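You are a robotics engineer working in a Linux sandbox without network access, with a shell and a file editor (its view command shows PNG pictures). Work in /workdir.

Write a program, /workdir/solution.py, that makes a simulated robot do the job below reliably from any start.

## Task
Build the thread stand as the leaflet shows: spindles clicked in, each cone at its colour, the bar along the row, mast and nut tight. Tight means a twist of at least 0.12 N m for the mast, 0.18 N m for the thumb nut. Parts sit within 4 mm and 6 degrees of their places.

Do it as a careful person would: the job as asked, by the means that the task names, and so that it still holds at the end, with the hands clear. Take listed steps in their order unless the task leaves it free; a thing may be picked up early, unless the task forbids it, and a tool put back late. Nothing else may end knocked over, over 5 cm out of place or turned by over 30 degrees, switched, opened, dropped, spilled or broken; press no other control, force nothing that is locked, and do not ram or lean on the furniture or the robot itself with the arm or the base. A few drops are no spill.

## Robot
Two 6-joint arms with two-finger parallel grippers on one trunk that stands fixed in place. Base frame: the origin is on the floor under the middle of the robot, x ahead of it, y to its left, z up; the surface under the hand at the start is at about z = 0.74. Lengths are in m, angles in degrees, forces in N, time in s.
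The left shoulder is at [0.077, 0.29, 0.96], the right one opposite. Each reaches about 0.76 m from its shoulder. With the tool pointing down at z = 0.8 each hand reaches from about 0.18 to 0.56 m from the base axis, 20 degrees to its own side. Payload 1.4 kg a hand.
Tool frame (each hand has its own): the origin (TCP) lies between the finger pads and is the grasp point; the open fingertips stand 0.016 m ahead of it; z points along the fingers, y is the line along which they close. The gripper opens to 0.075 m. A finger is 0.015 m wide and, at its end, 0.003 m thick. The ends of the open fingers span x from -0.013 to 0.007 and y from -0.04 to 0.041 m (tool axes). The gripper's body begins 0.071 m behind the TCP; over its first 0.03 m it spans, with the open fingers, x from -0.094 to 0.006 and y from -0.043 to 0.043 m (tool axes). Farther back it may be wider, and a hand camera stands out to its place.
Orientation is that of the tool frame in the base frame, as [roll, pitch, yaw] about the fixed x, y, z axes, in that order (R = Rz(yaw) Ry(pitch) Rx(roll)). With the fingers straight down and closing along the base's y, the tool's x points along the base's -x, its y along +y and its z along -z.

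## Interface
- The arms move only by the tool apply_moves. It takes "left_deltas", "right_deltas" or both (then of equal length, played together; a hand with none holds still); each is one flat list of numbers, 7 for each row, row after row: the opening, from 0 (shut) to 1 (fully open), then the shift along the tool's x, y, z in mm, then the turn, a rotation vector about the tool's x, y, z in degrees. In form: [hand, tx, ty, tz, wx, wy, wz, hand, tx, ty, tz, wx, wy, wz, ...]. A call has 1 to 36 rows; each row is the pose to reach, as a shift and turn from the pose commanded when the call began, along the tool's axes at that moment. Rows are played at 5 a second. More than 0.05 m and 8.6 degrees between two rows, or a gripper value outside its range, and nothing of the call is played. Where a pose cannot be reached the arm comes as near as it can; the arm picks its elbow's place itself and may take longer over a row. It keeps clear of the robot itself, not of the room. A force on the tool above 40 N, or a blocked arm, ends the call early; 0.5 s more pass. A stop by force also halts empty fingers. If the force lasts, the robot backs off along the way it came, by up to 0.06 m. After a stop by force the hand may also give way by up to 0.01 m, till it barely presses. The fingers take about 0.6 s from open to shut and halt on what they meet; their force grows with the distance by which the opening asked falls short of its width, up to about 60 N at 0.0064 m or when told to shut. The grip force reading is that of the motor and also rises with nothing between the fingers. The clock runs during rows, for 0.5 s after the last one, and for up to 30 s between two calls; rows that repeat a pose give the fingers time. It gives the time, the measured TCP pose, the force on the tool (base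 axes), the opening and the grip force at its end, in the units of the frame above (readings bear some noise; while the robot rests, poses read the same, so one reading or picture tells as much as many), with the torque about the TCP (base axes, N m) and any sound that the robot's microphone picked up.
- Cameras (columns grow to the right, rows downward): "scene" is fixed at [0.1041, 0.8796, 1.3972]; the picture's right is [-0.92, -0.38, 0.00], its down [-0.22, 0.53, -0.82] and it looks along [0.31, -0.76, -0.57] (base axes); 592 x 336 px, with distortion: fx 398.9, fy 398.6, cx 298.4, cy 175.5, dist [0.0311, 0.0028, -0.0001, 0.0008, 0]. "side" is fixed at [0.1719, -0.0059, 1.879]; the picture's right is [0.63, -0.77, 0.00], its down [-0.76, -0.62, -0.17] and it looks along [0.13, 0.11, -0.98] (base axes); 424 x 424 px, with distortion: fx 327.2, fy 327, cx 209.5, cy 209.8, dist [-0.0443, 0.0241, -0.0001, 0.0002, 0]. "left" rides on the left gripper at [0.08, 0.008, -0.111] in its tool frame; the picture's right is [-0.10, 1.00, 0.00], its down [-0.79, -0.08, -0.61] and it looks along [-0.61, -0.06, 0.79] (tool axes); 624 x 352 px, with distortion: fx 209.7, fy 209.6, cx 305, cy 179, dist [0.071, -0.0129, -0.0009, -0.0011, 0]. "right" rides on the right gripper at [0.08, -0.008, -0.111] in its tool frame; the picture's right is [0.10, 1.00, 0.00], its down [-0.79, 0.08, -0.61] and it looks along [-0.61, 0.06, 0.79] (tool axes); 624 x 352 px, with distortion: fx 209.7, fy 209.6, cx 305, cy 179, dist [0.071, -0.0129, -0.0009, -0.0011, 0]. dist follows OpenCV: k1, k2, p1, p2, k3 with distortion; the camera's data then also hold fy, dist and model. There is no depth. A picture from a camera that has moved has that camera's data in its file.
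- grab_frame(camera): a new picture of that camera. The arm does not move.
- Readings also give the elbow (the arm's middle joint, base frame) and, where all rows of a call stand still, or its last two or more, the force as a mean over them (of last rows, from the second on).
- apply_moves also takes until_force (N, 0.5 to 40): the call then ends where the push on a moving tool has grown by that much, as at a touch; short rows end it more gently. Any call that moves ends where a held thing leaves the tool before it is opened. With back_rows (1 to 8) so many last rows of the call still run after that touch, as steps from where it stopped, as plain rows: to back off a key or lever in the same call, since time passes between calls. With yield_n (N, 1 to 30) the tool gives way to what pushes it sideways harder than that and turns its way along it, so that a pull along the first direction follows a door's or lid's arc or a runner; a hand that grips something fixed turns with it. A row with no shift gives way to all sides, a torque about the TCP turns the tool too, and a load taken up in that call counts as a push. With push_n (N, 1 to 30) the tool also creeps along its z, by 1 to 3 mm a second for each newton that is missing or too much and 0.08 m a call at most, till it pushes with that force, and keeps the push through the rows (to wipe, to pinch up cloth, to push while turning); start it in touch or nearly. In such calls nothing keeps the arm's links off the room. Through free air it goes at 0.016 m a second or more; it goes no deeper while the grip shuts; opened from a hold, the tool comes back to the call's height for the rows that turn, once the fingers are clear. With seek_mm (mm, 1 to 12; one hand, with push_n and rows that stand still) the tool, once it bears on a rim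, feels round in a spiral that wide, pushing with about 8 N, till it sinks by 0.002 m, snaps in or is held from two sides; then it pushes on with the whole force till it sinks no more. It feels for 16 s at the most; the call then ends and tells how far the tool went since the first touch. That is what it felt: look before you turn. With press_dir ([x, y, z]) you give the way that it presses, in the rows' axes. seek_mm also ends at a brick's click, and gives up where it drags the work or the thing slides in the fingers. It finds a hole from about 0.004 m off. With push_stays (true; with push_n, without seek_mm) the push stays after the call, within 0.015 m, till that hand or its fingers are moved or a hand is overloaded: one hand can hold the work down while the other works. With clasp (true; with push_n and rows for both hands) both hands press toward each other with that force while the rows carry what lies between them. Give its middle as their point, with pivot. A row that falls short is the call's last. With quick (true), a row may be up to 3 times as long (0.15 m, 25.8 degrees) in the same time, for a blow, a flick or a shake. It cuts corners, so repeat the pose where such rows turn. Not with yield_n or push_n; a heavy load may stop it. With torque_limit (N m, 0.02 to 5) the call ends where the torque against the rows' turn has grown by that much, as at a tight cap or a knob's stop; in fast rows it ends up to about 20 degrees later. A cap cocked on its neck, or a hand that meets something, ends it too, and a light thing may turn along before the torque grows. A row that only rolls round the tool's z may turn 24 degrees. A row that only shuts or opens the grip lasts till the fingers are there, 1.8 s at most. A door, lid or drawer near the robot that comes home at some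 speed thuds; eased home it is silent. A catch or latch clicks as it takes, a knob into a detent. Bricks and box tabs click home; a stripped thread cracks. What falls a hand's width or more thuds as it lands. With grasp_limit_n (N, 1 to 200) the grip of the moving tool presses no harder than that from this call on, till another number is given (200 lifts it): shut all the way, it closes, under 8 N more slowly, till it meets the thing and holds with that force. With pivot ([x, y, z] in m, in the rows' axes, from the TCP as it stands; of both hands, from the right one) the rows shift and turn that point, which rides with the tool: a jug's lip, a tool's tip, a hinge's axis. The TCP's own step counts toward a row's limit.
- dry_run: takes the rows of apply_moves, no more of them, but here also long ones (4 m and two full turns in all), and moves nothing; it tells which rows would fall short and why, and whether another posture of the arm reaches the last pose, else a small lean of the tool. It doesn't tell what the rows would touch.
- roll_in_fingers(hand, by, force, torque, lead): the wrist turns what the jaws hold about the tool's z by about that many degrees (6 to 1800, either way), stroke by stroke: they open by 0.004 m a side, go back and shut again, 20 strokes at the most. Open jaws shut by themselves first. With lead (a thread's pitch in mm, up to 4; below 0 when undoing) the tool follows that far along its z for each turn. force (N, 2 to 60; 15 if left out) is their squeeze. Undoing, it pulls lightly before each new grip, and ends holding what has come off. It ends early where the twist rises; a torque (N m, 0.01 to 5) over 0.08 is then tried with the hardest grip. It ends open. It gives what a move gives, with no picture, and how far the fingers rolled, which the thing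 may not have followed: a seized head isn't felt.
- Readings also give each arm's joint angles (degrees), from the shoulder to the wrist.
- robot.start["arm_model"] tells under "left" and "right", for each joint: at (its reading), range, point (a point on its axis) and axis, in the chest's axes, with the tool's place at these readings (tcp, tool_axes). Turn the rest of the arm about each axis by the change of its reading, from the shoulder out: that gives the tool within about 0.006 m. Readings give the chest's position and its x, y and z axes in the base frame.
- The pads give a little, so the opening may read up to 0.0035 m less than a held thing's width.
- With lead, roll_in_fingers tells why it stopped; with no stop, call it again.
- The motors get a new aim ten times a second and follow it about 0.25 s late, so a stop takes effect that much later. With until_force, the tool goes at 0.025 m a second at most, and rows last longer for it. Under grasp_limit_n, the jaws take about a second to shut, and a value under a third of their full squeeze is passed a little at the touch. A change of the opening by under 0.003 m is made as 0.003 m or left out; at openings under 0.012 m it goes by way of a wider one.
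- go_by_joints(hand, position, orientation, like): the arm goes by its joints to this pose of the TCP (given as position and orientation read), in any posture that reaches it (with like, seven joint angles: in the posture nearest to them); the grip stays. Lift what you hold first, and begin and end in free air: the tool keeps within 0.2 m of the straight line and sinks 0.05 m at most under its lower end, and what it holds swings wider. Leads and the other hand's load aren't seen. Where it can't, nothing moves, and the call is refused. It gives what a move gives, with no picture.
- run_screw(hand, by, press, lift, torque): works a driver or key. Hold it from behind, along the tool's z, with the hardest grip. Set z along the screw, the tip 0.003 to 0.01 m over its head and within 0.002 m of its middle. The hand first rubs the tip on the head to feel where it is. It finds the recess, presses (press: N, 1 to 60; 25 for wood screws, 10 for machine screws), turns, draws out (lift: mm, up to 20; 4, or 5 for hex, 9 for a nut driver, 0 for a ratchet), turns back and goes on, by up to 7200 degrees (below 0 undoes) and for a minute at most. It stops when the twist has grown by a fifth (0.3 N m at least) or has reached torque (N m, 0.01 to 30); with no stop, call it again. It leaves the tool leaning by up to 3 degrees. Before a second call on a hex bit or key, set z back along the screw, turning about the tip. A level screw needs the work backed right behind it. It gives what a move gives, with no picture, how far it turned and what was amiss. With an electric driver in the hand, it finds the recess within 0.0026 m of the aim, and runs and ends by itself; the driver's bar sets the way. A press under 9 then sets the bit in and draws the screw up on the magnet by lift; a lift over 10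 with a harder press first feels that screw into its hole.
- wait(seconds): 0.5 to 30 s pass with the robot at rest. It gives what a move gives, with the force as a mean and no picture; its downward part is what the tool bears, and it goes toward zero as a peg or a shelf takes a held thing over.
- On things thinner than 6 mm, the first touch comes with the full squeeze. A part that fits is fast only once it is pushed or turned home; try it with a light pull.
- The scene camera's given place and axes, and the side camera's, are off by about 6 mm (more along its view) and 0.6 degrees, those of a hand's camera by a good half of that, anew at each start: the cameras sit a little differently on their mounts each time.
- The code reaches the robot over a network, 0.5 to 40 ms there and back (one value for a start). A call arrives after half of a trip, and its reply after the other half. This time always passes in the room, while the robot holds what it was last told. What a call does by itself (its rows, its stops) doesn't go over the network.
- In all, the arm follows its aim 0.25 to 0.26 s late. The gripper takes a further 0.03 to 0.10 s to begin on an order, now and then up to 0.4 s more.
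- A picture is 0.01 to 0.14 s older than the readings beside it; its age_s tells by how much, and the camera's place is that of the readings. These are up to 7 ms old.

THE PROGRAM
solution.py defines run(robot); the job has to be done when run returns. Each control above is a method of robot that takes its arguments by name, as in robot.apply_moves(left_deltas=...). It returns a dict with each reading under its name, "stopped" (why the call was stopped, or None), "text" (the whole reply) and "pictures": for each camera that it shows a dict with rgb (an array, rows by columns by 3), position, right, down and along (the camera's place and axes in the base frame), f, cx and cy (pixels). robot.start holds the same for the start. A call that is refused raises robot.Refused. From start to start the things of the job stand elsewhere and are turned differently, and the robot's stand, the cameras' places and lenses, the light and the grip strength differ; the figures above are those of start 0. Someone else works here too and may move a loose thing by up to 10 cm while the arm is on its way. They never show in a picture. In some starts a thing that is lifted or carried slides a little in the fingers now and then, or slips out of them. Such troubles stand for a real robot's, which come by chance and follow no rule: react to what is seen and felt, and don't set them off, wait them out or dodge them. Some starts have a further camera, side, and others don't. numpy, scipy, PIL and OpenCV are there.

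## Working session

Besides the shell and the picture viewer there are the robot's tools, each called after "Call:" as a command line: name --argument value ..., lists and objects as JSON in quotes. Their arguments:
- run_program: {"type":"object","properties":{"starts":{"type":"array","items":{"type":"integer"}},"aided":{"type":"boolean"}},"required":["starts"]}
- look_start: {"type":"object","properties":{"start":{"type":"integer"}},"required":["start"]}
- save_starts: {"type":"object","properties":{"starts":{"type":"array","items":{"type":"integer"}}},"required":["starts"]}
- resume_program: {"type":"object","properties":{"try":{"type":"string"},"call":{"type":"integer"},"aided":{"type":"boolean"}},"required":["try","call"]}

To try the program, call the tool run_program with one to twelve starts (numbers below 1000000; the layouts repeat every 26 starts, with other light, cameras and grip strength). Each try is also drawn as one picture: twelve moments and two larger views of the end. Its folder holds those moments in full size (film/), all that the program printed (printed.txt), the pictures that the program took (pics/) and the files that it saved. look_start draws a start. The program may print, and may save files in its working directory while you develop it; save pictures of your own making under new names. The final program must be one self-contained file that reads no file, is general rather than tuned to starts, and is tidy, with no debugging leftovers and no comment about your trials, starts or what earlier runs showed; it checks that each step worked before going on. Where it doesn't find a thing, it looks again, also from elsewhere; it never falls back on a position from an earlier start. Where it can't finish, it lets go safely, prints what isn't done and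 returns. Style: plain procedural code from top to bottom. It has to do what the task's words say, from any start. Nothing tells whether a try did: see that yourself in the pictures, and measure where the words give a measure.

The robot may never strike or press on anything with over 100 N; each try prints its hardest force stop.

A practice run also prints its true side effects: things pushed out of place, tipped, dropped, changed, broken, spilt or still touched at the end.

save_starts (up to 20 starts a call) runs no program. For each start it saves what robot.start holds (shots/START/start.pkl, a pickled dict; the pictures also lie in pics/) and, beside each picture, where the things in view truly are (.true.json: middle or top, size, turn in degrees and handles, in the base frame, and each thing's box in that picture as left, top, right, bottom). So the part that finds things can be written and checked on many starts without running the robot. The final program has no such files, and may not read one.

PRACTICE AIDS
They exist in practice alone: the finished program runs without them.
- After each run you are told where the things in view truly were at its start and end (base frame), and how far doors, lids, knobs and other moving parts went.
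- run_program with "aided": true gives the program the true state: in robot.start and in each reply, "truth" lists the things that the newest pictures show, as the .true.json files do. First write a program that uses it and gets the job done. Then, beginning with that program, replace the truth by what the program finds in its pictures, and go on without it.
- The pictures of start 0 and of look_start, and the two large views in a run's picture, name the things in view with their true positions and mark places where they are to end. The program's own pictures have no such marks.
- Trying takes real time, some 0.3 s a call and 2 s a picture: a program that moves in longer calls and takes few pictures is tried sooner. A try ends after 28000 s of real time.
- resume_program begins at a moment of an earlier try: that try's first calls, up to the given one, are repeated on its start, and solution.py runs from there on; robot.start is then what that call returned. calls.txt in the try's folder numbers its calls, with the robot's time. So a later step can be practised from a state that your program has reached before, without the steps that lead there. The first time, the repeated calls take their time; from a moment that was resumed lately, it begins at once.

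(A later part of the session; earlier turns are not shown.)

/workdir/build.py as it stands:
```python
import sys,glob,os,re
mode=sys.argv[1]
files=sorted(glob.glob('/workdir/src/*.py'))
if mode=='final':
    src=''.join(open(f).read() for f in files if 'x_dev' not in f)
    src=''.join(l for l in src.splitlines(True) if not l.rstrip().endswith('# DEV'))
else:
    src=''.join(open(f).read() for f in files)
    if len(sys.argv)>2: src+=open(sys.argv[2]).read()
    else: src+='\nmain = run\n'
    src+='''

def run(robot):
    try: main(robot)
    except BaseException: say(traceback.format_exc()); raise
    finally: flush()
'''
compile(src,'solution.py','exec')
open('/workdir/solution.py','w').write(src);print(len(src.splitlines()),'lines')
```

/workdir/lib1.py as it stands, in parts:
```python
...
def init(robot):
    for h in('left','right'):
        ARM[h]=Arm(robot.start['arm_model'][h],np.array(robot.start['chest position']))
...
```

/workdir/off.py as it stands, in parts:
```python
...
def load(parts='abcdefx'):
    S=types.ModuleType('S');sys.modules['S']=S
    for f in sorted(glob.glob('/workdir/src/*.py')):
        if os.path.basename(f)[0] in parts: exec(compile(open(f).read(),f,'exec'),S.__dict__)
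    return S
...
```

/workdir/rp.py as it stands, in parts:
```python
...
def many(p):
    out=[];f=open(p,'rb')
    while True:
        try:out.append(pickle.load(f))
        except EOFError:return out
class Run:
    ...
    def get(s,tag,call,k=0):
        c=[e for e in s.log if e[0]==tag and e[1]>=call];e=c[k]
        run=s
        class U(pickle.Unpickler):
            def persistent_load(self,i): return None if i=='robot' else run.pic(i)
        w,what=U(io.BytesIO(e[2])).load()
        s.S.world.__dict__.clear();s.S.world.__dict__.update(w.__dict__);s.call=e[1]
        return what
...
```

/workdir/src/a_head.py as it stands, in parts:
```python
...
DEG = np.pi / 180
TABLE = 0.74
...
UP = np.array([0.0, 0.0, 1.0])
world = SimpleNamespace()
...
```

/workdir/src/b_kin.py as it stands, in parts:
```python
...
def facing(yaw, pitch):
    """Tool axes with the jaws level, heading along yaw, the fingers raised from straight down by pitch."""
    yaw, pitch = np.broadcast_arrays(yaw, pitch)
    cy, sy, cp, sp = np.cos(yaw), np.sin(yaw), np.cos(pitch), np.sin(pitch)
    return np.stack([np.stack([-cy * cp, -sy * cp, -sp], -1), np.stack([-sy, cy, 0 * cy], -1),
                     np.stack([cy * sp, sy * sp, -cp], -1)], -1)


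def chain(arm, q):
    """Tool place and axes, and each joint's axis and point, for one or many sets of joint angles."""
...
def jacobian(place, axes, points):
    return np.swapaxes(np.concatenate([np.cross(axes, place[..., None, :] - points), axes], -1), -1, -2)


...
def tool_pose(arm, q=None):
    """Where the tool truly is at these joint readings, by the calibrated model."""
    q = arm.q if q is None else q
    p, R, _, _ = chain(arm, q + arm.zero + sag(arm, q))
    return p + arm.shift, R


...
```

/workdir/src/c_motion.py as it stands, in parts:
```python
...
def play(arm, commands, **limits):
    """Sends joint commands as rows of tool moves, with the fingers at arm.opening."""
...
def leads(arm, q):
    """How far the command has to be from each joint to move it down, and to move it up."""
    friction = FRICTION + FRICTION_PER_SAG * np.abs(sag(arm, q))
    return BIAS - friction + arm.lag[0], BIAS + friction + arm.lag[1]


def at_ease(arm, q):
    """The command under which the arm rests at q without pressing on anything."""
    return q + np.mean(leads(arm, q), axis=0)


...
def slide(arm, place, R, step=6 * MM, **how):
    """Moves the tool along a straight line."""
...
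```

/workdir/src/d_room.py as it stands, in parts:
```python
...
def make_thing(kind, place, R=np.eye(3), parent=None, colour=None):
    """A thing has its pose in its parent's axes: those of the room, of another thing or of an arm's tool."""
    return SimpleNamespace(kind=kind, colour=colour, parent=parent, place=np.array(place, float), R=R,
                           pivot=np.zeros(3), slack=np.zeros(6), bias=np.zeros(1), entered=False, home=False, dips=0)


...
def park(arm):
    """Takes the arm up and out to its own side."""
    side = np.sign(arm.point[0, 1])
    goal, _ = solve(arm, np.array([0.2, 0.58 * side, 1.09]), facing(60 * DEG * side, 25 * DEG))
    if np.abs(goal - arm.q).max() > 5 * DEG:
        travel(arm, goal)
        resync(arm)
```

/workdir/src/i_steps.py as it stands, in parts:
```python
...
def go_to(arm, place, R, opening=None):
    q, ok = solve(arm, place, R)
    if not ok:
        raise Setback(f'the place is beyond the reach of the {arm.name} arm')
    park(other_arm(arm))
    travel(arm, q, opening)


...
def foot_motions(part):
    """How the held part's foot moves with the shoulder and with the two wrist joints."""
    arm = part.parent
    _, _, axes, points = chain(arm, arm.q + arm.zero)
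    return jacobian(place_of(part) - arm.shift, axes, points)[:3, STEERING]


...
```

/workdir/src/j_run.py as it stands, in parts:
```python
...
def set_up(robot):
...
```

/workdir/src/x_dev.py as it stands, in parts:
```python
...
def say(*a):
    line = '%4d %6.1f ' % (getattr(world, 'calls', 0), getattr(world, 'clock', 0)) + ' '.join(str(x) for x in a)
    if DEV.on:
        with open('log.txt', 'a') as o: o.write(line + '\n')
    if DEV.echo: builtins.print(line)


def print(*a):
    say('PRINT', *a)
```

```bash
cd /workdir && cut -c13- runs/044_start14/log.txt | sed 's/  */ /g; s/\[ /[/g; s/0\./\./g' | head -58; cut -c13- runs/044_start2/log.txt | sed 's/  */ /g; s/\[ /[/g; s/0\./\./g' | sed -n 57,84p
```

```text
left -70 1 half [1.55 1.4 1.11]
 j 1 [.03 .08 .06 .06 .1 .1 .11 .14 .37 .38 .38 .53 1.05 1.07 1.02]
 j 3 [.01 .06 .02 .08 .42 .42 .41 .43 .54 .55 .56 .63 1.11 1.1 1.19]
 j 4 [.09 .08 .08 .08 .16 .16 .16 .16 .48 .39 .4 .71 .7 .72 .6 ]
 others [.05 -.08 -. ]
left -70 -1 half [1.56 1.4 1.11]
 j 1 [.07 .08 .14 .15 .12 .13 .15 .23 .24 .54 .55 .91 .92 .95 .9 ]
 j 3 [-.01 .02 .09 .11 .08 .07 .1 .3 .3 .37 .39 .82 .82 .82 .83]
 j 4 [.09 .12 .08 .1 .11 .13 .21 .19 .2 .22 .24 .6 .6 .69 .59]
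 others [-.11 .13 -.02]
left -70 -1 half [1.55 1.4 1.11]
 j 1 [.03 .04 .08 .09 .1 .12 .32 .32 .34 .36 .56 .56 .97 1.01 .92]
 j 3 [-.04 -.03 -. -.01 -.02 .01 .4 .41 .4 .41 .67 .68 .96 .99 .9 ]
 j 4 [.03 .09 .12 .12 .14 .2 .23 .23 .23 .31 .29 .42 .42 .45 .4 ]
 others [.02 .16 .03]
left -70 1 half [1.54 1.4 1.11]
 j 1 [.07 .08 .09 .1 .19 .19 .21 .47 .47 .95 .95 .95 .96 1.14 1.06]
 j 3 [.01 .01 . -. .41 .39 .42 .49 .51 1.15 1.15 1.15 1.14 1.3 1.32]
 j 4 [.18 .11 .11 .11 .15 .21 .18 .19 .18 .47 .47 .47 .47 .89 .67]
 others [-.03 -.05 -. ]
 step [.01 .54 -.43] over [.16 .38 -.07] [.17 .37 -.06] [.13 .4 -.13]
 step [.54 -.23 -.09] over [.24 -.07 -.02] [.26 -.06 -.02] [.21 -.13 -.1 ]
 step [.39 -.11 .06] over [-.04 .32 .11] [-.01 .31 .11] [-.05 .22 -.06]
 step [-.57 .3 .05] over [.06 .17 .06] [.08 .18 .06] [.01 .09 -.05]
 step [-.2 .35 -.24] over [-.19 .52 -.13] [-.16 .51 -.13] [-.18 .41 -.22]
 step [-.06 -.44 -.12] over [.01 -.08 -.05] [.02 -.08 -.05] [-.04 -.1 -.12]
 step [-.36 -.29 .3 ] over [.08 .01 -.09] [.08 .02 -.03] [.03 .01 -.21]
 step [-.26 -.02 .58] over [.24 .11 .35] [.25 .12 .31] [.18 .09 .12]
left -20 1 half [1.57 1.4 1.14]
 j 1 [.03 .04 .05 .06 .1 .1 .11 .12 .57 .6 .6 .66 .68 .69 .6 ]
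 j 3 [.03 .02 .02 .02 .21 .22 .21 .2 .59 .6 .6 .79 .8 .79 .78]
 j 4 [.09 .1 .09 .19 .18 .19 .17 .17 .46 .5 .51 .88 .87 .89 .78]
 others [-.06 .02 .02]
left -20 -1 half [1.57 1.4 1.14]
 j 1 [.04 .07 .09 .12 .14 .2 .18 .2 .2 .19 .48 .48 .52 .87 .77]
 j 3 [.03 .04 .02 .05 .04 .18 .14 .18 .18 .2 .62 .62 .63 1.09 1.12]
 j 4 [.08 .08 .07 .18 .18 .21 .2 .29 .3 .4 .39 .4 .49 .51 .31]
 others [-.16 .12 -.01]
left -20 -1 half [1.57 1.4 1.14]
 j 1 [.03 .07 .05 .06 .08 .19 .2 .29 .29 .32 .44 .53 .58 .59 .52]
 j 3 [-.01 .03 -.01 -.01 -.02 .27 .26 .48 .49 .5 .56 .56 .6 .6 .65]
 j 4 [.06 -.02 -.03 .07 .07 .15 .15 .23 .21 .21 .3 .35 .39 .39 .19]
 others [-.13 .07 -.02]
left -20 1 half [1.56 1.4 1.14]
 j 1 [.04 .1 .11 .1 .15 .16 .17 .18 .89 .91 .9 .9 .91 .93 .87]
 j 3 [.02 .07 .07 .07 .27 .26 .26 .26 .7 .69 .7 .7 .79 .87 .85]
 j 4 [.2 .2 .2 .2 .21 .22 .21 .21 .41 .53 .51 .51 .54 1.01 .92]
 others [.08 -.07 .04]
 step [.55 .27 .05] over [.3 .3 .06] [.31 .29 .06] [.25 .29 .02]
 step [-.27 -.41 .56] over [.03 .34 .04] [.05 .41 .09] [-.04 .35 .04]
 step [.02 -.46 .15] over [.28 -.07 .05] [.32 -.09 .05] [.25 -.1 -.02]
 step [.33 .14 .5 ] over [.51 .25 .17] [.52 .27 .16] [.47 .26 .07]
 step [-.55 .03 -.05] over [.45 .04 .16] [.46 .05 .16] [.41 -.03 -.05]
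 step [-.53 .17 .42] over [.37 .17 .04] [.38 .18 .04] [.34 .09 -.09]
 step [.11 -.29 .41] over [.24 .46 -.15] [.25 .5 -.09] [.18 .49 -.2 ]
 step [.01 .01 .3 ] over [.07 .09 .09] [.07 .09 .08] [. .12 .04]
right -70 1 half [1.58 1.4 1.09]
 j 1 [.06 .06 .07 .09 .09 .12 .12 .44 .45 .46 .59 .59 .88 .9 .86]
right -70 1 half [1.56 1.48 1.07]
 j 1 [.09 .15 .15 .15 .16 .18 .18 .24 .27 .68 .69 .71 1.14 1.16 1.1 ]
 j 3 [.05 .2 .2 .2 .19 .42 .42 .43 .4 .7 .7 .71 1.17 1.18 1.17]
 j 4 [.08 .11 .11 .17 .16 .19 .2 .48 .5 .52 .5 .79 .8 .88 .71]
 others [.07 -.13 .05]
right -70 -1 half [1.57 1.48 1.07]
 j 1 [.09 .1 .08 .14 .12 .15 .16 .18 .23 .74 .73 .73 .84 .85 .77]
 j 3 [.04 .08 .05 .06 .05 .28 .28 .27 .27 .72 .68 .68 .92 .94 .84]
 j 4 [.1 .09 .09 .1 .14 .13 .12 .11 .15 .33 .45 .5 .82 .85 .79]
 others [-.02 .14 -.02]
right -70 -1 half [1.57 1.48 1.07]
 j 1 [.11 .08 .1 .1 .13 .13 .31 .32 .41 .42 .41 .55 .55 .56 .49]
 j 3 [.09 .06 .04 .11 .12 .12 .32 .32 .33 .34 .29 .82 .79 .79 .78]
 j 4 [.03 .02 .04 .04 .06 .11 .1 .1 .1 .09 .43 .51 .53 .55 .5 ]
 others [.01 .09 -.01]
right -70 1 half [1.56 1.48 1.07]
 j 1 [.09 .17 .16 .17 .47 .48 .49 .54 .54 .55 .64 .69 .68 1.31 1.28]
 j 3 [.02 .25 .24 .24 .45 .47 .47 .57 .57 .55 .98 1.02 .99 1.39 1.37]
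 j 4 [.07 .09 .17 .17 .16 .18 .18 .39 .39 .4 .82 .83 .81 .97 .81]
 others [.08 -.22 -.02]
 step [-.42 .38 .22] over [-.19 .57 .15] [-.01 .53 .35] [-.07 .53 .25]
 step [.34 -.37 .36] over [.25 -.02 .15] [.26 .01 .18] [.2 -.02 .02]
 step [-.37 -.5 .43] over [.1 .3 .08] [.11 .37 .12] [.05 .29 .01]
 step [.43 .45 -.03] over [.27 .06 .28] [.27 .06 .28] [.21 -.02 .18]
 step [-.27 -.59 .17] over [-.13 -.49 .04] [-.12 -.49 .04] [-.18 -.49 -.09]
 step [.26 .4 -.26] over [.67 .43 -.01] [.67 .43 -.01] [.61 .39 -.05]
 step [-.34 .17 .37] over [.15 .28 -.03] [.17 .3 -.03] [.08 .3 -.15]
 step [.56 -.42 -.02] over [-.13 .06 .19] [-.11 .08 .19] [-.2 .06 .15]
```

```bash
cd /workdir && export OMP_NUM_THREADS=1 OPENBLAS_NUM_THREADS=1 && cat > e15.py <<'E'

def main(robot):
    set_up(robot)
    world.things = [make_thing('zone', [0.4, 0, TABLE])]
    for arm in sorted(world.arms, key=lambda arm: -abs(tool_pose(arm)[0][1])):
        park(arm)
    world.things = []
    rng = np.random.default_rng(1)
    J = [3, 4]
    for arm, (x, y, z, yaw, pitch) in zip(world.arms, ((0.4, 0.05, 1.0, -70, 30), (0.42, 0.1, 0.97, -20, 20))):
        side = np.sign(arm.point[0, 1])
        go_to(arm, np.array([x, y * side, z]), facing(yaw * side * DEG, pitch * DEG))
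        p, R = tool_pose(arm)
        slide(arm, p - 0.02 * UP, R)
        w = np.zeros(6); w[J] = 1
        base = arm.q.copy()
        for name, back, share in (('1.2/5', 1.2, np.arange(1, 6) / 5), ('1.2/2', 1.2, [0.5, 1]), ('1.2/1', 1.2, [1]), ('2.5/8', 2.5, np.arange(1, 9) / 8),
                                  ('2/ease', 2.0, [0.3, 0.55, 0.73, 0.85, 0.93, 0.98, 1]), ('2.5/3', 2.5, [1 / 3, 2 / 3, 1])):
            res = []
            for k in range(12):
                goal = arm.q.copy(); goal[J] = base[J] + rng.uniform(-0.4, 0.4, 2) * DEG
                down, up = leads(arm, goal); half = (up - down) / 2; ease = at_ease(arm, goal)
                rows = [ease - w * (half + back * DEG)] * 2 + [ease + w * (half - back * DEG * (1 - s)) for s in [0, *share, 1, 1]] + [ease]
                play(arm, rows)
                res.append((arm.q - goal) / DEG)
            res = np.array(res)
            say(arm.name, name, 'mean', res.mean(0), 'std', res.std(0))
            say('      ', res[:, 3], res[:, 4])
E
python3 build.py dev e15.py
```

```text
1955 lines
```

Call:
run_program --starts '[14]'

```text
start 14: the program ran to its end; ended at 412 s after 154 calls; force stops 0; side effects: none; picture: runs/045_start14/film.png
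truly, at the start (base frame, m): thread stand base middle [0.453, -0.076, 0.755], turned -95.0 degrees; cone dish middle [0.317, -0.218, 0.747], turned 113.0 degrees; cone adapter middle [0.669, 0.312, 0.761], turned -58.0 degrees; yellow thread cone middle [0.514, 0.221, 0.796], turned -49.0 degrees; cone dish middle [0.286, -0.328, 0.747], turned 81.0 degrees; cone adapter middle [0.599, 0.058, 0.761], turned -174.0 degrees; orange thread cone middle [0.363, 0.216, 0.796], turned -107.0 degrees; cone dish middle [0.36, -0.417, 0.747], turned 87.0 degrees; cone adapter middle [0.567, 0.353, 0.761], turned 68.0 degrees; teal thread cone middle [0.444, 0.363, 0.796], turned 91.0 degrees; cone dish middle [0.464, -0.362, 0.747], turned 85.0 degrees; cone adapter middle [0.609, 0.295, 0.761], turned -167.0 degrees; purple thread cone middle [0.34, 0.376, 0.796], turned 32.0 degrees; thread guide bar middle [0.328, 0.0, 0.758], turned -99.0 degrees; spindle middle [0.629, -0.048, 0.799], turned -105.0 degrees; spindle middle [0.617, -0.091, 0.799], turned -105.0 degrees
truly, at the end (base frame, m): thread stand base middle [0.453, -0.076, 0.755], turned -95.0 degrees; cone dish middle [0.317, -0.218, 0.747], turned 113.0 degrees; cone adapter middle [0.669, 0.312, 0.761], turned -58.0 degrees; yellow thread cone middle [0.514, 0.221, 0.796], turned -49.0 degrees; cone dish middle [0.286, -0.328, 0.747], turned 81.0 degrees; cone adapter middle [0.599, 0.058, 0.761], turned -174.0 degrees; orange thread cone middle [0.363, 0.216, 0.796], turned -107.0 degrees; cone dish middle [0.36, -0.417, 0.747], turned 87.0 degrees; cone adapter middle [0.567, 0.353, 0.761], turned 68.0 degrees; teal thread cone middle [0.444, 0.363, 0.796], turned 91.0 degrees; cone dish middle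 [0.464, -0.362, 0.747], turned 85.0 degrees; cone adapter middle [0.609, 0.295, 0.761], turned -167.0 degrees; purple thread cone middle [0.34, 0.376, 0.796], turned 32.0 degrees; thread guide bar middle [0.328, 0.0, 0.758], turned -99.0 degrees; spindle middle [0.629, -0.048, 0.799], turned -105.0 degrees; spindle middle [0.617, -0.091, 0.799], turned -105.0 degrees
```

```bash
cd /workdir && cut -c13- runs/045_start14/log.txt | sed 's/  */ /g; s/\[ /[/g; s/0\./\./g'
```

```text
left 1.2/5 mean [-.02 -.01 -.02 .11 -.35 -.01] std [.04 .02 .02 .21 .14 .03]
 [.37 -.13 .1 .05 .57 .38 -.05 -.13 .13 .05 -.02 .02] [-.2 -.46 -.28 -.48 -.45 -.24 -.45 -.46 -.43 -.45 -.34 -.02]
left 1.2/2 mean [.01 -. -.02 .18 -.28 -. ] std [.06 .02 .02 .14 .11 .02]
 [.24 .14 -.06 .1 .3 .14 .45 .29 .32 -.03 .1 .2 ] [-.38 -.35 -.44 -.21 -.19 -.25 -.15 -.2 -.5 -.35 -.26 -.12]
left 1.2/1 mean [-.01 -. -.02 .08 -.31 -. ] std [.05 .02 .03 .24 .09 .02]
 [-.3 .08 .07 .32 -.14 .4 .37 .3 .23 -.34 -.1 .1 ] [-.4 -.47 -.27 -.3 -.33 -.38 -.15 -.36 -.17 -.32 -.33 -.23]
left 2.5/8 mean [.01 -.01 -.03 .16 -.34 . ] std [.04 .02 .02 .18 .11 .02]
 [.01 .26 .15 .14 -.13 .02 .17 .07 .4 .49 .36 -.08] [-.27 -.45 -.34 -.46 -.33 -.48 -.28 -.39 -.22 -.46 -.13 -.28]
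left 2/ease mean [-.02 -. -.03 .26 -.36 -. ] std [.06 .04 .05 .17 .1 .01]
 [.34 .17 .64 .31 .28 .24 .19 -.02 .07 .44 .32 .12] [-.37 -.5 -.46 -.4 -.36 -.21 -.46 -.13 -.32 -.35 -.44 -.35]
left 2.5/3 mean [.01 -. -.04 .31 -.3 -. ] std [.04 .02 .03 .18 .12 .01]
 [.28 .5 .25 .62 .07 .36 .11 .34 .42 .46 .32 -.01] [-.2 -.49 -.23 -.37 -.4 -.38 -.51 -.19 -.13 -.22 -.22 -.2 ]
right 1.2/5 mean [.01 -.01 -.02 .24 -.14 -. ] std [.05 .03 .02 .17 .12 .03]
 [.41 .16 .63 .12 .31 .39 .05 -.03 .31 .13 .16 .28] [-. . -.17 -.2 -.07 -.18 -.39 -.24 -.03 -.16 .01 -.24]
right 1.2/2 mean [-.01 -. -.01 .21 -.24 -. ] std [.04 .02 .04 .15 .12 .03]
 [.13 .19 .33 .22 .03 -.05 .33 .44 .11 .44 .23 .17] [-.35 -.09 -.12 -.29 -.08 -.09 -.42 -.31 -.24 -.15 -.34 -.4 ]
right 1.2/1 mean [-.01 -. -.01 .26 -.27 . ] std [.05 .02 .03 .21 .1 .02]
 [.23 .2 .12 .19 .22 .57 .54 .31 .48 .34 .11 -.23] [-.27 -.19 -.39 -.06 -.17 -.3 -.36 -.32 -.33 -.37 -.28 -.16]
right 2.5/8 mean [-.01 -.01 -.02 .31 -.25 -. ] std [.04 .03 .03 .1 .09 .03]
 [.49 .19 .24 .27 .35 .27 .49 .39 .23 .28 .18 .37] [-.3 -.22 -.34 -.08 -.33 -.4 -.33 -.26 -.27 -.12 -.18 -.2 ]
right 2/ease mean [-.01 -.01 -.02 .31 -.27 -. ] std [.06 .03 .03 .18 .08 .02]
 [.11 .22 .67 .34 .38 .12 .47 .45 .17 .26 .08 .47] [-.24 -.29 -.37 -.31 -.28 -.11 -.24 -.28 -.26 -.13 -.41 -.3 ]
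right 2.5/3 mean [.01 -.01 -.01 .22 -.18 -. ] std [.06 .04 .03 .19 .08 .03]
 [.41 .53 -.06 .02 .14 .07 .32 .47 .15 .29 -.01 .31] [-.17 -.17 -.13 -.17 -.09 -.12 -.06 -.35 -.14 -.26 -.15 -.31]
cpu 1.73979827
```

```bash
cd /workdir && export OMP_NUM_THREADS=1 OPENBLAS_NUM_THREADS=1 && cat > u12.py <<'E'
from rp import *
S=load('abcdefghijx');init(S,pickle.load(open('shots/14/start.pkl','rb')))
np.set_printoptions(precision=2,suppress=True,linewidth=200)
M=many('runs/044_start14/moves.pkl');arm=S.world.arms[0]
i0=[i for i,(c,a) in enumerate(M) if i>3 and abs(np.abs(a[0][0]-M[i-1][1][0][0]).max()/S.DEG-0.1)<1e-3][0]
q0=M[i0-2][1][0][1]
for c,a in M[i0-2:i0+29]:
    aim,q,w,_,_=a[0];p,R,ax,pt=S.chain(arm,q);J=S.jacobian(p,ax,pt)
    t=-(w@J)/S.STIFFNESS
    print(c,((aim-q0)/S.DEG)[[1,3,4]],((q-q0)/S.DEG)[[1,3,4]],w)
E
python3 u12.py
```

```text
7 [-0.27  0.2  -0.18] [0. 0. 0.] [-0.6   0.9  -0.4  -0.03 -0.04  0.04]
8 [0.81 0.94 0.47] [ 0.05  0.05 -0.01] [-1.8   1.2  -1.3  -0.03 -0.03 -0.03]
9 [0.91 1.04 0.57] [ 0.03  0.   -0.01] [-2.4   1.6  -0.1  -0.02 -0.03 -0.04]
10 [1.01 1.14 0.67] [ 0.03  0.07 -0.01] [-0.8   0.4   0.5  -0.04 -0.01 -0.04]
11 [1.11 1.24 0.77] [0.07 0.41 0.07] [-1.    1.2  -0.2  -0.04  0.   -0.04]
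12 [1.21 1.34 0.87] [0.07 0.41 0.07] [-0.5   1.1  -0.3  -0.07 -0.02 -0.03]
13 [1.31 1.44 0.97] [0.08 0.4  0.07] [-1.3   0.   -0.1  -0.03 -0.03 -0.01]
14 [1.41 1.54 1.07] [0.11 0.42 0.08] [-1.6   1.4   0.   -0.06 -0.04  0.  ]
15 [1.51 1.64 1.17] [0.34 0.53 0.39] [-2.2   1.5  -0.9  -0.07 -0.04 -0.03]
16 [1.61 1.74 1.27] [0.35 0.54 0.3 ] [-2.4   1.2  -0.1  -0.09  0.   -0.02]
17 [1.71 1.84 1.37] [0.35 0.55 0.32] [-0.3   1.8   0.1  -0.1  -0.05 -0.04]
18 [1.81 1.94 1.47] [0.5  0.62 0.63] [-1.1   0.6   0.   -0.04  0.04 -0.02]
19 [1.91 2.04 1.57] [1.02 1.1  0.62] [-1.    0.4   0.2  -0.02 -0.03 -0.02]
20 [2.01 2.14 1.67] [1.04 1.09 0.63] [-1.3   1.   -0.4  -0.05 -0.02 -0.03]
21 [2.11 2.24 1.77] [0.99 1.18 0.52] [-0.7   0.2  -0.2  -0.03  0.02 -0.02]
22 [0.82 1.14 0.58] [0.92 1.19 0.43] [ 1.2  -1.1   0.    0.04  0.    0.01]
23 [-0.28  0.34 -0.14] [0.91 1.16 0.4 ] [-1.1   0.1  -0.6   0.03  0.   -0.01]
24 [-0.38  0.24 -0.24] [0.85 1.09 0.43] [ 1.1   0.1  -0.6   0.03  0.03 -0.01]
25 [-0.48  0.14 -0.34] [0.84 1.07 0.41] [ 1.1   0.4   0.4   0.01 -0.02  0.02]
26 [-0.58  0.04 -0.44] [0.86 1.11 0.41] [-0.1   0.4   0.2   0.03  0.01  0.04]
27 [-0.68 -0.06 -0.54] [0.86 1.11 0.39] [ 0.4   0.1  -1.2   0.04  0.02  0.  ]
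28 [-0.78 -0.16 -0.64] [0.84 1.09 0.31] [ 0.7   0.1  -1.    0.06  0.02  0.03]
29 [-0.88 -0.26 -0.74] [0.76 0.89 0.33] [ 1.2  -0.7   0.2   0.05  0.   -0.03]
30 [-0.98 -0.36 -0.84] [0.75 0.89 0.32] [ 1.6   0.2  -1.    0.07 -0.02  0.  ]
31 [-1.08 -0.46 -0.94] [0.45 0.82 0.3 ] [ 1.7  -0.6   0.    0.04  0.05  0.04]
32 [-1.18 -0.56 -1.04] [0.43 0.8  0.27] [ 0.8  -0.1  -0.1   0.07  0.02  0.02]
33 [-1.28 -0.66 -1.14] [ 0.07  0.36 -0.08] [ 2.5  -1.3  -0.5   0.04  0.04  0.02]
34 [-1.38 -0.76 -1.24] [ 0.07  0.36 -0.08] [ 1.4  -1.4  -0.4   0.05  0.    0.01]
35 [-1.48 -0.86 -1.34] [ 0.04  0.36 -0.17] [ 2.1  -0.6  -0.8   0.01  0.06  0.  ]
36 [-1.58 -0.96 -1.44] [ 0.09  0.35 -0.08] [ 0.    0.3   0.3   0.02 -0.01 -0.01]
37 [-0.17  0.41 -0.23] [ 0.06  0.39 -0.11] [ 0.1  -0.9   0.    0.03  0.01 -0.02]
```

```bash
cd /workdir && export OMP_NUM_THREADS=1 OPENBLAS_NUM_THREADS=1 && cat > u12.py <<'E'
from rp import *
D=np.pi/180
M=many('runs/045_start14/moves.pkl')
im=np.full((800,1200,3),255,'u1')
for k,(a0,a1) in enumerate(((6,78),(len(M)-72,len(M)))):
    for n,j in enumerate((3,4)):
        x=np.array([a[k][0][j] for c,a in M[a0+1:a1]])/D;y=np.array([a[k][1][j] for c,a in M[a0+1:a1]])/D
        m=np.median(x)
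        for i,(u,v) in enumerate(zip(x-m,y-m)):
            cv2.circle(im,(int(300+600*n+u*400),int(200+400*k-v*200)),3,[(255,0,0),(0,160,0),(0,0,255),(0,0,0),(200,0,200),(0,160,200)][min(i//12,5)],-1)
cv2.imwrite('v/a.png',im)
E
python3 u12.py
```

```text
(no output)
```

View /workdir/v/a.png

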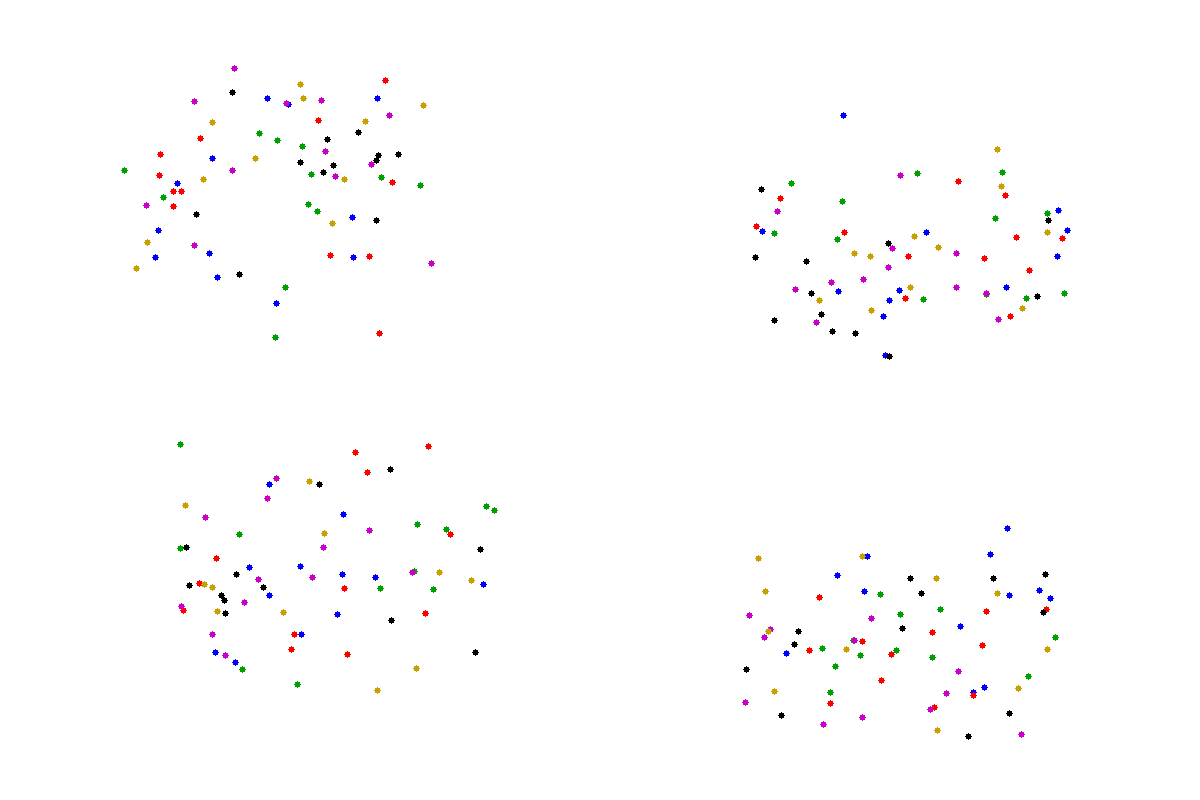

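```bash
cd /workdir && export OMP_NUM_THREADS=1 OPENBLAS_NUM_THREADS=1 && cat > u13.py <<'E'
from rp import *
import re
S=load('abcdefghijx');np.set_printoptions(precision=2,suppress=True,linewidth=200)
out=[]
for s in (1,2,4,19,11,14,16):
    R=Run('043_start%d'%s,S);L=open(R.dir+'/log.txt').read().split('\n')
    for i,l in enumerate(L):
        if 'ASSEMBLE' in l:
            ways=[]
            for m in L[i+1:]:
                if ' way ' in m: ways.append(int(m.split()[0]))
                if 'DIPPED' in m or 'PRINT' in m:break
            if len(ways)<2:continue
            sg,free,reaches=R.get('fit',ways[1]);part=sg[-1][1][-1];arm=part.parent
            mo=S.foot_motions(part);sl=mo[:,0]/mo[2,0];W=(mo[:,1:]-sl[:,None]*mo[2,1:])[:2]
            sv=np.linalg.svd(W)[1];pitch=np.degrees(np.arccos(-S.tool_pose(arm)[1][2,2]))
            out.append((sv[1],'%d %s n=%d pitch %.0f j5 %.0f sv %s slope %.2f dz %s'%(s,part.kind,len(ways),pitch,arm.q[4]/S.DEG,sv,np.hypot(*sl[:2]),mo[2])))
out.sort()
for o in out[:14]+out[14::6]:print(o[1])
E
python3 u13.py
```

```text
14 adapter n=7 pitch 56 j5 141 sv [0.25 0.16] slope 0.18 dz [-0.55 -0.07  0.1 ]
14 adapter n=2 pitch 55 j5 140 sv [0.25 0.16] slope 0.18 dz [-0.55 -0.07  0.1 ]
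14 adapter n=7 pitch 55 j5 140 sv [0.25 0.17] slope 0.17 dz [-0.55 -0.07  0.1 ]
1 dish n=3 pitch 45 j5 58 sv [0.23 0.17] slope 0.24 dz [-0.42 -0.1  -0.06]
4 dish n=3 pitch 41 j5 52 sv [0.24 0.18] slope 0.27 dz [-0.34 -0.07 -0.07]
14 dish n=4 pitch 41 j5 60 sv [0.24 0.18] slope 0.25 dz [-0.39 -0.09 -0.05]
11 dish n=4 pitch 40 j5 63 sv [0.24 0.18] slope 0.26 dz [-0.36 -0.09 -0.05]
16 dish n=3 pitch 41 j5 64 sv [0.23 0.18] slope 0.27 dz [-0.38 -0.11 -0.04]
2 dish n=4 pitch 40 j5 57 sv [0.24 0.18] slope 0.25 dz [-0.37 -0.07 -0.06]
11 dish n=3 pitch 40 j5 61 sv [0.24 0.18] slope 0.23 dz [-0.41 -0.09 -0.05]
1 dish n=5 pitch 41 j5 68 sv [0.23 0.18] slope 0.23 dz [-0.42 -0.11 -0.04]
16 dish n=3 pitch 15 j5 103 sv [0.25 0.18] slope 0.22 dz [-0.47 -0.02  0.08]
14 dish n=3 pitch 40 j5 61 sv [0.24 0.18] slope 0.19 dz [-0.49 -0.09 -0.05]
4 dish n=6 pitch 40 j5 68 sv [0.23 0.18] slope 0.20 dz [-0.47 -0.11 -0.04]
4 adapter n=3 pitch 46 j5 72 sv [0.23 0.19] slope 0.20 dz [-0.47 -0.14 -0.03]
16 dish n=3 pitch 25 j5 83 sv [0.24 0.19] slope 0.30 dz [-0.33 -0.07 -0.01]
1 dish n=3 pitch 24 j5 86 sv [0.25 0.19] slope 0.26 dz [-0.37 -0.06 -0.01]
1 dish n=3 pitch 35 j5 90 sv [0.24 0.2 ] slope 0.17 dz [-0.58 -0.11 -0.  ]
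16 adapter n=4 pitch 26 j5 88 sv [0.26 0.21] slope 0.30 dz [-0.33 -0.07 -0.  ]
4 spindle n=3 pitch 46 j5 73 sv [0.25 0.21] slope 0.39 dz [-0.47 -0.14 -0.03]
19 spindle n=7 pitch 41 j5 53 sv [0.31 0.23] slope 0.68 dz [-0.25 -0.04 -0.08]
4 spindle n=4 pitch 39 j5 50 sv [0.31 0.23] slope 0.53 dz [-0.34 -0.04 -0.07]
2 spindle n=5 pitch 30 j5 91 sv [0.28 0.25] slope 0.51 dz [-0.35 -0.09 -0.  ]
11 spindle n=3 pitch 25 j5 93 sv [0.29 0.25] slope 0.55 dz [-0.33 -0.07 -0.  ]
16 cone n=3 pitch 23 j5 76 sv [0.32 0.26] slope 0.38 dz [-0.32 -0.05 -0.02]
2 mast n=7 pitch 40 j5 62 sv [0.41 0.33] slope 0.38 dz [-0.49 -0.09 -0.05]
11 mast n=4 pitch 30 j5 76 sv [0.41 0.35] slope 0.46 dz [-0.4  -0.07 -0.03]
```

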